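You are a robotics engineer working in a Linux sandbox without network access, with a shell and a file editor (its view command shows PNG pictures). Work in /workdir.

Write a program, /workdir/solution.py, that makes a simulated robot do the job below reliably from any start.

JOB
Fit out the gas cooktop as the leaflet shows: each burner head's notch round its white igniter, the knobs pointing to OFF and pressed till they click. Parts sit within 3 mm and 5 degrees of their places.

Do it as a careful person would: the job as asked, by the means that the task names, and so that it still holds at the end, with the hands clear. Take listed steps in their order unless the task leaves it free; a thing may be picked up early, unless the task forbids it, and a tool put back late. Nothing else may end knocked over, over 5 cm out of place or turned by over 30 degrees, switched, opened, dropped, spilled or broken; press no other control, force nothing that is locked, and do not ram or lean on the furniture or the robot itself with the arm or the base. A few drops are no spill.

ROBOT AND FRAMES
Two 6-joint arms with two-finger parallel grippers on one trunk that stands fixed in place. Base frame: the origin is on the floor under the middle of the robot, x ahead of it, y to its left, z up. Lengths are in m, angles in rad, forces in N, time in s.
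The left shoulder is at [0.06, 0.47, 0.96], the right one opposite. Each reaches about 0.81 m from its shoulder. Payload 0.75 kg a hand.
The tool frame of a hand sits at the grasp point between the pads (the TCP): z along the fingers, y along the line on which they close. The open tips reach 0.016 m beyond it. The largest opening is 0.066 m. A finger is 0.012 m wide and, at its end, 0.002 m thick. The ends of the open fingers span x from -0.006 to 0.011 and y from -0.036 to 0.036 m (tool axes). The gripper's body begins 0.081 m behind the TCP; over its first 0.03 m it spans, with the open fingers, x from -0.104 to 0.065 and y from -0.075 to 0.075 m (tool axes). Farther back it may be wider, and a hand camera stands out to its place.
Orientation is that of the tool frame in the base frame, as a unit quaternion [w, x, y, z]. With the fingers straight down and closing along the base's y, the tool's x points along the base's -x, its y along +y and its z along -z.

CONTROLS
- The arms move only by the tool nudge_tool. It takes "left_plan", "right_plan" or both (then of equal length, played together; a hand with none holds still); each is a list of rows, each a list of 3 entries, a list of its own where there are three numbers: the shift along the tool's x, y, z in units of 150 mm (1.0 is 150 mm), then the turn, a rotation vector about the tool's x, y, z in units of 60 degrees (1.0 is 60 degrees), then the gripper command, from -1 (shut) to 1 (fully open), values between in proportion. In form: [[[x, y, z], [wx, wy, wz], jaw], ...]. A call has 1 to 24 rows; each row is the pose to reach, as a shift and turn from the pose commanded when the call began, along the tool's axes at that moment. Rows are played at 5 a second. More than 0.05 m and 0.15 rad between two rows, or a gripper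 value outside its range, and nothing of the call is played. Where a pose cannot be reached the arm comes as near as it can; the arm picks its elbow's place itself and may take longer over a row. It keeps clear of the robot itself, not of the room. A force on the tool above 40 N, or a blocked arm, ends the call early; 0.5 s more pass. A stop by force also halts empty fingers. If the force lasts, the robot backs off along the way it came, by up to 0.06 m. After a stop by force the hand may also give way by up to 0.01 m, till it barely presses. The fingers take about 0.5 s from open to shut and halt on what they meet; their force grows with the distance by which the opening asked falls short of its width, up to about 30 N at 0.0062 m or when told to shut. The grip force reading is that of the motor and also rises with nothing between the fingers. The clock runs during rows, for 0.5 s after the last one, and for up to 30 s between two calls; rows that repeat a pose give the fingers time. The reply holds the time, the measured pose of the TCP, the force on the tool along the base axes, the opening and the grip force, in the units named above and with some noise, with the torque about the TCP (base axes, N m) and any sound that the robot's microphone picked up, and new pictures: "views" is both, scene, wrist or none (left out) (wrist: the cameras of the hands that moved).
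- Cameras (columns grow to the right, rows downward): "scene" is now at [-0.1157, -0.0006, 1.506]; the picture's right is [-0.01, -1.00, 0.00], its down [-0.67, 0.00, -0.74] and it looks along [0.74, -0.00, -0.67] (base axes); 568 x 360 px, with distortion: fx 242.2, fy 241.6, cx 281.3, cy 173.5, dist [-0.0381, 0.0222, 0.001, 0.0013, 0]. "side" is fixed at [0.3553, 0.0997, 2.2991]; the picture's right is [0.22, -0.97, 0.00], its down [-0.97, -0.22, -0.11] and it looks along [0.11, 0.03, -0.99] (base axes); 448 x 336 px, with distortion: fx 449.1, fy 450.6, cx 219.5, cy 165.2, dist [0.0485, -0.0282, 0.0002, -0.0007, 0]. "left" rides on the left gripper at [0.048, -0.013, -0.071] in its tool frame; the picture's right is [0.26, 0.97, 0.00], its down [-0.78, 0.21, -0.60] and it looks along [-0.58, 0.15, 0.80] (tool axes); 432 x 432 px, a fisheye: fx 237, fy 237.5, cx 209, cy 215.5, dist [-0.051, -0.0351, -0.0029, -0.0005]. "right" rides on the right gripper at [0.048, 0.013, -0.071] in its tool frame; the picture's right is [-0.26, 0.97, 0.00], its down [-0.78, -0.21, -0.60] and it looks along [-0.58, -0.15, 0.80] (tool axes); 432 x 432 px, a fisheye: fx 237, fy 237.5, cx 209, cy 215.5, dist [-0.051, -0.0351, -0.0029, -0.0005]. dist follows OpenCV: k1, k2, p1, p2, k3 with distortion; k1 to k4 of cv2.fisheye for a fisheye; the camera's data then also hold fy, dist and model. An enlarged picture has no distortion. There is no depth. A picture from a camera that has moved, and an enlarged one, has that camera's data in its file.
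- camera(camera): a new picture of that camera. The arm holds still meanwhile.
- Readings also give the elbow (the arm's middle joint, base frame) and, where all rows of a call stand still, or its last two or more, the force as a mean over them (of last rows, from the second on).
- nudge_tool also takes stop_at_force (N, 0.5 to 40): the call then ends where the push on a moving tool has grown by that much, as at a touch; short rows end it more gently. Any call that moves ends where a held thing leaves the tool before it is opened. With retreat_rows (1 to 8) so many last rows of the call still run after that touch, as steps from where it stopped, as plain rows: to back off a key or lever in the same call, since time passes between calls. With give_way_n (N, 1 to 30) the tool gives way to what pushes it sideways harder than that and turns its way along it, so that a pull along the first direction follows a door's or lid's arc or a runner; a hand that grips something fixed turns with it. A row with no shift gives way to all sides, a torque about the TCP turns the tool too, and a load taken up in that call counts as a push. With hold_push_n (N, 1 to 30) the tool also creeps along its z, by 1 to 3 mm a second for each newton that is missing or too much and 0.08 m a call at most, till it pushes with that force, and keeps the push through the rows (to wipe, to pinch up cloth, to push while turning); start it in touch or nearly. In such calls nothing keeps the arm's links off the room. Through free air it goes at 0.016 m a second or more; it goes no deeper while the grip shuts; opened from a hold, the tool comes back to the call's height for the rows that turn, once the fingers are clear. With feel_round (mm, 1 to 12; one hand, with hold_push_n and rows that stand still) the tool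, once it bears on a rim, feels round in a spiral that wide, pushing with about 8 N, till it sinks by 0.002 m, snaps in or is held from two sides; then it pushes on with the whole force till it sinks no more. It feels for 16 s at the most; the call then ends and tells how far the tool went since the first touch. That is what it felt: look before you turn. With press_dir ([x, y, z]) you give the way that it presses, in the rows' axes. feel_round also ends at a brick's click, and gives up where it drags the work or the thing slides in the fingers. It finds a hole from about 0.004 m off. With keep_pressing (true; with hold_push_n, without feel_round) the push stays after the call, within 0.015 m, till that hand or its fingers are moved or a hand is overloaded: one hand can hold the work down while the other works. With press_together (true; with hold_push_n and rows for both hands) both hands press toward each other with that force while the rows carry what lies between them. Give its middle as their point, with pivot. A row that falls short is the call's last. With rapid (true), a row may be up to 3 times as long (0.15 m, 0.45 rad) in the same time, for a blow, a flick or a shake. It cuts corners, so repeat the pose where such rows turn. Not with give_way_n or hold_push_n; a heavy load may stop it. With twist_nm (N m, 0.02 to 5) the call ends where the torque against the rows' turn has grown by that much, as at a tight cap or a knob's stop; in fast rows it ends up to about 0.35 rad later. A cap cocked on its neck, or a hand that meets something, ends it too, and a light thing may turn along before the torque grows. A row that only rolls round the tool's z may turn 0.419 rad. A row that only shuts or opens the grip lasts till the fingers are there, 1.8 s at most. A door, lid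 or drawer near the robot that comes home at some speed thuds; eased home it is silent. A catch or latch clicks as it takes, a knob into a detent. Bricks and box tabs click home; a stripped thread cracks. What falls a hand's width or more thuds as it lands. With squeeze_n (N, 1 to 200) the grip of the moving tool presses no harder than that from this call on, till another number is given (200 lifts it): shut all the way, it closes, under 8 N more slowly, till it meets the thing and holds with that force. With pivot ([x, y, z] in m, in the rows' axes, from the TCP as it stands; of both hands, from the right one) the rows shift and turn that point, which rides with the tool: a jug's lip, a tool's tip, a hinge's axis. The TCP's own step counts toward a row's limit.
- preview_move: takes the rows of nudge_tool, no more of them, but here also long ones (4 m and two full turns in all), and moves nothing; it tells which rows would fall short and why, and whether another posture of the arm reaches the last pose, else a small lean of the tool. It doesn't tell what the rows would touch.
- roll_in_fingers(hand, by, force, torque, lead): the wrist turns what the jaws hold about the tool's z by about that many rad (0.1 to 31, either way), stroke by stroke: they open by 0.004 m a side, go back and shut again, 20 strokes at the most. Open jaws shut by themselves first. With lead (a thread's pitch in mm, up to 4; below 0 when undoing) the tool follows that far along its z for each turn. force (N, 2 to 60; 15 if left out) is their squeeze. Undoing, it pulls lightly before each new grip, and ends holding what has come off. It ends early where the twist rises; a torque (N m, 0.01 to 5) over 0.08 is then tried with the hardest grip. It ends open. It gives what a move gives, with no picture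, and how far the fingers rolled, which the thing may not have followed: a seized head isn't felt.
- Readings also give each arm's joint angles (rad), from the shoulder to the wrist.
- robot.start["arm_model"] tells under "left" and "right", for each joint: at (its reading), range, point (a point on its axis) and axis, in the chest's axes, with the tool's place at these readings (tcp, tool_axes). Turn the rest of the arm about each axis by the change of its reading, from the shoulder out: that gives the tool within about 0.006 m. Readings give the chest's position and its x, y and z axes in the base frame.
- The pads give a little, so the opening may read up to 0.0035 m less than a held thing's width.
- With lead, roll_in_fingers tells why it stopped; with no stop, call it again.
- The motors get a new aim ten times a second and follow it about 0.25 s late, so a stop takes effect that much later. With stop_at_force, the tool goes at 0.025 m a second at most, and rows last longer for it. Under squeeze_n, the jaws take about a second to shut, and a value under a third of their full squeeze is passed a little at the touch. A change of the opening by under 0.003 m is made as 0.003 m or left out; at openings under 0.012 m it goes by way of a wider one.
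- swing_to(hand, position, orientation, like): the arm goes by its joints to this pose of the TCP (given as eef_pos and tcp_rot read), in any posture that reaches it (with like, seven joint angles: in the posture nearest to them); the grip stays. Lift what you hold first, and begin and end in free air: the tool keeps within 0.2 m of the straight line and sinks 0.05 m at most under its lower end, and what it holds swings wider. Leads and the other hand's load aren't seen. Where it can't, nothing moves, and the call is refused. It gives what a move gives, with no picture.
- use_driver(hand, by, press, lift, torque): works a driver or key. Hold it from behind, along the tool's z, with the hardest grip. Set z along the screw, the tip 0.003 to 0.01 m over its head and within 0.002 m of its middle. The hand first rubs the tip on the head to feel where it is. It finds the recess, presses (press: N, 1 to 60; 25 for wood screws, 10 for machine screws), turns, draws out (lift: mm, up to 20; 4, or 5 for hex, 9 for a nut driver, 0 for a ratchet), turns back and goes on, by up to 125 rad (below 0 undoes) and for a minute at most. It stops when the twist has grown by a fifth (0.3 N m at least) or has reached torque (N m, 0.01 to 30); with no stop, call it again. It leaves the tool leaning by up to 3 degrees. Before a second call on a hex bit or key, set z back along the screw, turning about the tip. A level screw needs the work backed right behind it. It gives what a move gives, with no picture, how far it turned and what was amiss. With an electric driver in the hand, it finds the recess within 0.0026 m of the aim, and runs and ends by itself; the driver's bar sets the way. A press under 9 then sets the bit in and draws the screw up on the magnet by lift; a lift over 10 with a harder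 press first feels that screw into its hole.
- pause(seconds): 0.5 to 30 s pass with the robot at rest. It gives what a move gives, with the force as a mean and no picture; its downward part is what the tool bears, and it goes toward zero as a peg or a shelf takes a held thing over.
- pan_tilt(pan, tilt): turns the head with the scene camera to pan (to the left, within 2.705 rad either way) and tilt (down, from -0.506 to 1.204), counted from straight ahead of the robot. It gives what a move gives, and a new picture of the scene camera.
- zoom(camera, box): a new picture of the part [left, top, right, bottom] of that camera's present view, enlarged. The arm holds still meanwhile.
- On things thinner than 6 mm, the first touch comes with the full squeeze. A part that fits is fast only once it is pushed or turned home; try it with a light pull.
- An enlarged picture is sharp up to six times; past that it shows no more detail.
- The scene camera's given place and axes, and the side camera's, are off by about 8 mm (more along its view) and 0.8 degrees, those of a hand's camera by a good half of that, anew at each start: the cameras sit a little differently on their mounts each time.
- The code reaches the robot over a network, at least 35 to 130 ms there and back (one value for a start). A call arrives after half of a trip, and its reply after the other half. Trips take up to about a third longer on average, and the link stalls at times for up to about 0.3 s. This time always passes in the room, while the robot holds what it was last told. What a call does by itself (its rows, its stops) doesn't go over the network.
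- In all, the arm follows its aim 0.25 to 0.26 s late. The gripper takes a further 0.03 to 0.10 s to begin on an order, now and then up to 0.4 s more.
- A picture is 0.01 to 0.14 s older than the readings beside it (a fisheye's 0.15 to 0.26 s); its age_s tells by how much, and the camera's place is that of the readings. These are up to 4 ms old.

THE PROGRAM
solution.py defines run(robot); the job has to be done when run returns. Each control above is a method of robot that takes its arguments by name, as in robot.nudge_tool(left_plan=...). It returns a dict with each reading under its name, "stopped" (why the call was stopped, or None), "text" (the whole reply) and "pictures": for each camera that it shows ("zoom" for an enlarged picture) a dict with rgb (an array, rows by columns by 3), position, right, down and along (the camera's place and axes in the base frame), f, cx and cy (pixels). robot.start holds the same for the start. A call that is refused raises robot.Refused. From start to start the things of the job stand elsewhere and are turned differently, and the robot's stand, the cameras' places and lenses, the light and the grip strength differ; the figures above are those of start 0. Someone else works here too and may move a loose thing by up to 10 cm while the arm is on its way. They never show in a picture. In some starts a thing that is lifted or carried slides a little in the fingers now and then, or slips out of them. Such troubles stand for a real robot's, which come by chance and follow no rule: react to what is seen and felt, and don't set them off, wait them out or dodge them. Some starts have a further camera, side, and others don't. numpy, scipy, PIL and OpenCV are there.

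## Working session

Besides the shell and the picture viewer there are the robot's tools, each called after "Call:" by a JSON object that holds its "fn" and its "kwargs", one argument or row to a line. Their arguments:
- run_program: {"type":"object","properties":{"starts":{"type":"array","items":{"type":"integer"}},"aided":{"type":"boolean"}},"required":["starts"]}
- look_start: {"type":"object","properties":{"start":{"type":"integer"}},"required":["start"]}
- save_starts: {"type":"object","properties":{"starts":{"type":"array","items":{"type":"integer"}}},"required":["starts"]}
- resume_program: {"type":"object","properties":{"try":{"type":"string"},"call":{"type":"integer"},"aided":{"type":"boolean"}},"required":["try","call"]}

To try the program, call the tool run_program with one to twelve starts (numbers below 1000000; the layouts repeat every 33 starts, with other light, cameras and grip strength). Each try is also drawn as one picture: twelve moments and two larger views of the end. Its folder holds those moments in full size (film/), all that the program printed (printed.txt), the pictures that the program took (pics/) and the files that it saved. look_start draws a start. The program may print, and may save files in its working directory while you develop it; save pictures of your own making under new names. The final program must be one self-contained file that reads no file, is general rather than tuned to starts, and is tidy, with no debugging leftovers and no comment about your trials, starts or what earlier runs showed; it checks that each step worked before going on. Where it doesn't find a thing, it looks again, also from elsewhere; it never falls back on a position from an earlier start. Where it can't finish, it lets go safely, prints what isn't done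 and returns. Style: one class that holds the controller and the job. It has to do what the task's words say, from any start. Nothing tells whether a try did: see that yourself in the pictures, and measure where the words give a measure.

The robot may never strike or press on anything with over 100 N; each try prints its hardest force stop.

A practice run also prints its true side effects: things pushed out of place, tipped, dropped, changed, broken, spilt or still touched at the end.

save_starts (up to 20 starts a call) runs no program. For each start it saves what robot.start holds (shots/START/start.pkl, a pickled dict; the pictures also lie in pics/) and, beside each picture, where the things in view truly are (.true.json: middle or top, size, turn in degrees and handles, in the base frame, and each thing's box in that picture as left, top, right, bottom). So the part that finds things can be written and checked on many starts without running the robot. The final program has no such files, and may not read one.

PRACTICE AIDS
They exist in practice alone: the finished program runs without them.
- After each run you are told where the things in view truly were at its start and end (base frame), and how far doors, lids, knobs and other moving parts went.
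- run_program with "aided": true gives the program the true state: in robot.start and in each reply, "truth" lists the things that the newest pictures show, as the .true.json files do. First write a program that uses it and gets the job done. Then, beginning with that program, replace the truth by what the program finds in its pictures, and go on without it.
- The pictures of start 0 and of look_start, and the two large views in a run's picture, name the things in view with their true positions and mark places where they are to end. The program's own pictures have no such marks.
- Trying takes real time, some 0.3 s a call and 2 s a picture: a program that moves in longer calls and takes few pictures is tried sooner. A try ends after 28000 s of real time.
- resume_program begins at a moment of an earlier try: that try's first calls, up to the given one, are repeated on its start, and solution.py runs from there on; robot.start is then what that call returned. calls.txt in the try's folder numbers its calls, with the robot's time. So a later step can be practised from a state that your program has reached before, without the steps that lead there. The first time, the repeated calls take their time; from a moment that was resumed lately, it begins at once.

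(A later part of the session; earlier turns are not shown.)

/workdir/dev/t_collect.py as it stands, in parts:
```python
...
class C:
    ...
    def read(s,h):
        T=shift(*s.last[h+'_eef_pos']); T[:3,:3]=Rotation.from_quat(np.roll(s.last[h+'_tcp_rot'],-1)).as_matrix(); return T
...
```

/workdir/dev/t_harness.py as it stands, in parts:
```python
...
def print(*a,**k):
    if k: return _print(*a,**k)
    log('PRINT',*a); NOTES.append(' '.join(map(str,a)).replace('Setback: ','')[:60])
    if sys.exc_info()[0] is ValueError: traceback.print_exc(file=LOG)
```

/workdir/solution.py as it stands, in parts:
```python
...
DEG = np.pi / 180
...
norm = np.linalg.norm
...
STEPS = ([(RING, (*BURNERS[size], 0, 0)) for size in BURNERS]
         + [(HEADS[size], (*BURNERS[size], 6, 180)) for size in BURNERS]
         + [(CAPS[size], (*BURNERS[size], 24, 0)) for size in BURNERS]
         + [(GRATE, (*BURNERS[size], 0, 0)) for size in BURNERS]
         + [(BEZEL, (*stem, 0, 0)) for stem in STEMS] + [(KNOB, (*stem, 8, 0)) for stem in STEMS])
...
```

```bash
cd /workdir; cp solution.py dev/solution_054.py; cat > /tmp/j.py <<'EOF'
exec(open('/workdir/dev/off.py').read())
# hob x y yaw | ringL headL(+yaw) capL grateL(+yaw) bezelL ringS headS capS grateS bezelS knob knob
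R={
29329:"619 126 -92|651 242 0|650 242 -92|650 242 0|651 242 88|521 174 0|642 8 0|643 7 -92|642 8 0|642 8 -92|518 85 0|521 174 -92|518 84 -91",
164941:"563 211 -91|594 329 0|593 328 -92|594 328 0|592 329 -91|463 259 0|590 92 0|589 93 -91|589 93 0|589 92 89|462 168 0|464 258 -91|462 168 -91",
502174:"543 167 -96|584 281 0|583 281 -96|582 281 0|582 280 84|448 221 0|561 46 0|560 46 -96|561 46 0|560 48 -6|439 131 0|439 132 -96|448 221 -95",
849016:"624 124 -91|654 241 0|653 241 -92|652 241 0|653 240 89|525 171 0|649 6 0|650 6 -91|649 7 0|649 7 -91|523 81 0|525 170 -92|523 80 -90",
357932:"593 223 -96|633 336 0|633 337 -96|632 336 0|634 337 -6|499 277 0|610 102 0|609 103 -96|610 103 0|609 102 -6|489 188 0|489 188 -96|498 278 -95",
423829:"552 174 -94|591 288 0|589 289 -95|588 289 0|588 289 85|456 226 0|572 54 0|571 54 -95|571 54 0|570 53 -5|449 136 0|449 137 -95|456 226 -94",
469128:"551 171 -94|588 285 0|588 286 -96|589 286 0|589 286 -94|455 224 0|572 50 0|571 51 -95|571 51 0|570 51 175|448 134 0|455 223 -95|448 134 -95",
221197:"542 152 -99|588 262 0|589 263 -99|588 264 0|589 262 -9|450 213 0|552 31 0|551 30 -99|552 30 0|551 29 -9|437 123 0|451 212 -99|436 123 -98",
73920:"546 173 -96|587 287 0|586 288 -96|585 288 0|587 286 -96|451 228 0|565 53 0|563 53 -97|564 53 0|563 53 174|443 137 0|451 228 -95|442 138 -95",
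443835:"589 130 -92|622 246 0|622 246 -93|622 246 0|622 246 -92|491 180 0|612 12 0|611 12 -92|611 12 0|611 12 -2|487 90 0|491 179 -93|487 89 -92",
169271:"593 223 -96|634 336 0|633 338 -94|633 337 0|634 338 -6|499 279 0|609 102 0|608 103 -100|609 103 0|608 104 -6|488 189 0|488 189 -95|498 279 -96"}
places=np.array([p[:2] for _,p in STEPS],float)
for s,t in R.items():
    a=np.array([[float(x) for x in g.split()] for g in t.split('|')]); h,p=a[0],a[1:]
    best=None
    for d in np.arange(-.5,.51,.05):
        for side in (0,180):
            y=(h[2]+d+side)*DEG; Rm=np.array([[np.cos(y),-np.sin(y)],[np.sin(y),np.cos(y)]])
            e=np.linalg.norm(p[:,None,:2]-(h[:2]+places@Rm.T)[None],axis=2).min(1)
            if best is None or (e**2).sum()<(best**2).sum(): best=e
    print(s,'max off %.1f mm'%best.max(),'heads',p[[1,6],2]-h[2],'knobs',p[10:,2]-h[2],'grates',(p[[3,8],2]-h[2]+45)%90-45)
EOF
timeout 40 python3 /tmp/j.py; grep -c "" solution.py; grep -nE "open\(|pickle|truth|imwrite|\.save\(" solution.py; grep -c "^class " solution.py
```

```text
29329 max off 126.4 mm heads [0. 0.] knobs [0. 1.] grates [0. 0.]
164941 max off 127.5 mm heads [-1.  0.] knobs [0. 0.] grates [0. 0.]
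502174 max off 125.7 mm heads [0. 0.] knobs [0. 1.] grates [0. 0.]
849016 max off 126.7 mm heads [-1.  0.] knobs [-1.  1.] grates [0. 0.]
357932 max off 126.5 mm heads [0. 0.] knobs [0. 1.] grates [0. 0.]
423829 max off 125.9 mm heads [-1. -1.] knobs [-1.  0.] grates [-1. -1.]
469128 max off 125.3 mm heads [-2. -1.] knobs [-1. -1.] grates [ 0. -1.]
221197 max off 126.3 mm heads [0. 0.] knobs [0. 1.] grates [0. 0.]
73920 max off 125.0 mm heads [ 0. -1.] knobs [1. 1.] grates [0. 0.]
443835 max off 125.1 mm heads [-1.  0.] knobs [-1.  0.] grates [0. 0.]
169271 max off 126.9 mm heads [ 2. -4.] knobs [1. 0.] grates [0. 0.]
1789
1
```

View /workdir/runs/054_start169271/film.png

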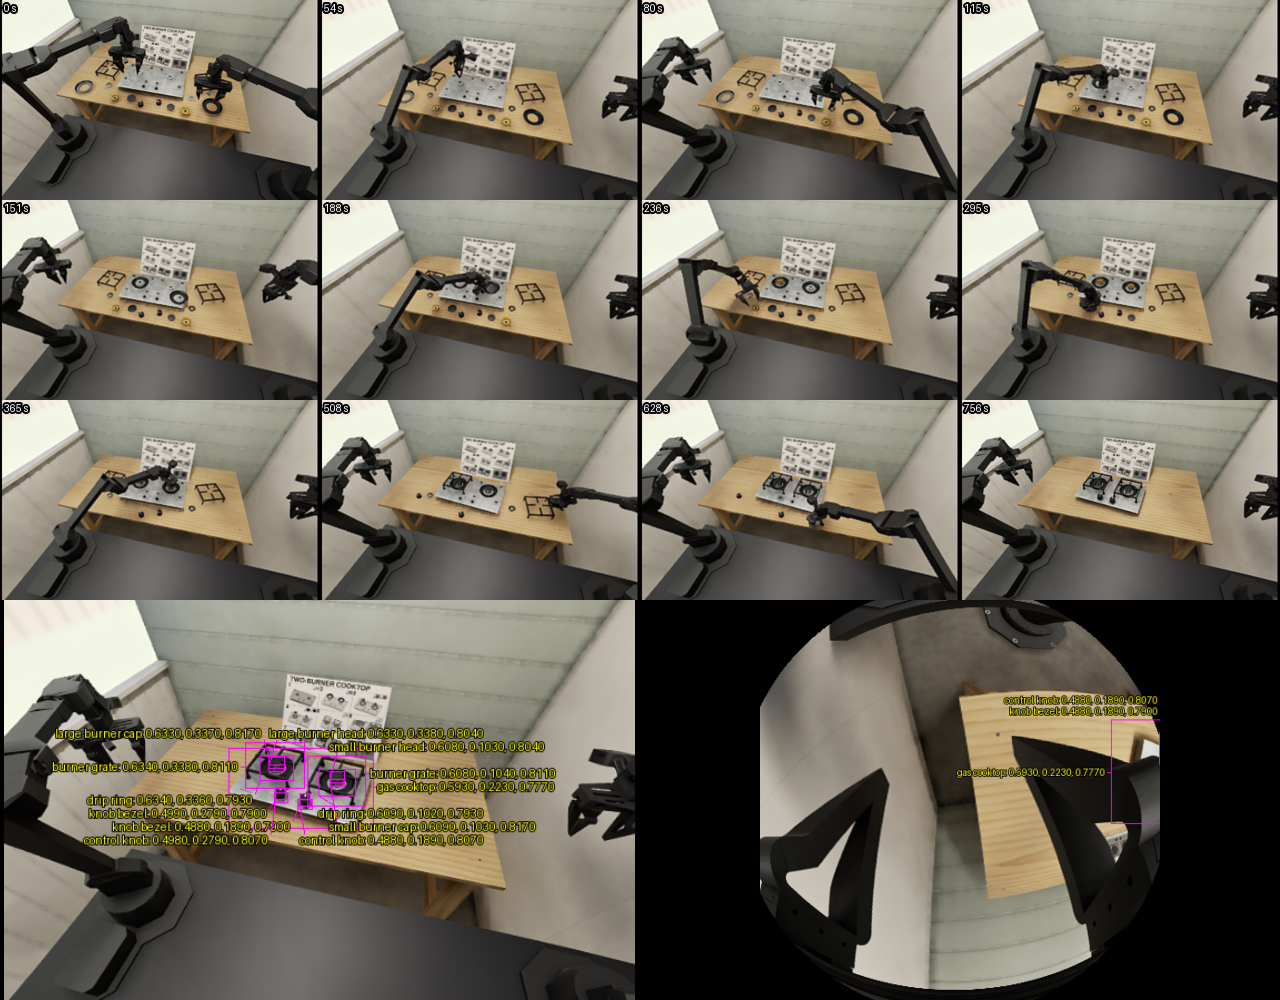

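```bash
cd /workdir; sed -i 's/for side in (0,180)/for side in (90,270)/' /tmp/j.py; echo "print(places[[0,1,8,9]])" >> /tmp/j.py; timeout 40 python3 /tmp/j.py; cmp solution.py dev/solution_054.py && echo same
```

```text
29329 max off 1.5 mm heads [0. 0.] knobs [0. 1.] grates [0. 0.]
164941 max off 1.6 mm heads [-1.  0.] knobs [0. 0.] grates [0. 0.]
502174 max off 2.0 mm heads [0. 0.] knobs [0. 1.] grates [0. 0.]
849016 max off 1.9 mm heads [-1.  0.] knobs [-1.  1.] grates [0. 0.]
357932 max off 1.7 mm heads [0. 0.] knobs [0. 1.] grates [0. 0.]
423829 max off 2.5 mm heads [-1. -1.] knobs [-1.  0.] grates [-1. -1.]
469128 max off 2.4 mm heads [-2. -1.] knobs [-1. -1.] grates [ 0. -1.]
221197 max off 2.1 mm heads [0. 0.] knobs [0. 1.] grates [0. 0.]
73920 max off 2.5 mm heads [ 0. -1.] knobs [1. 1.] grates [0. 0.]
443835 max off 1.4 mm heads [-1.  0.] knobs [-1.  0.] grates [0. 0.]
169271 max off 1.4 mm heads [ 2. -4.] knobs [1. 0.] grates [0. 0.]
[[  28.   118. ]
 [  28.  -118. ]
 [ -99.8   45. ]
 [ -99.8  -45. ]]
same
```

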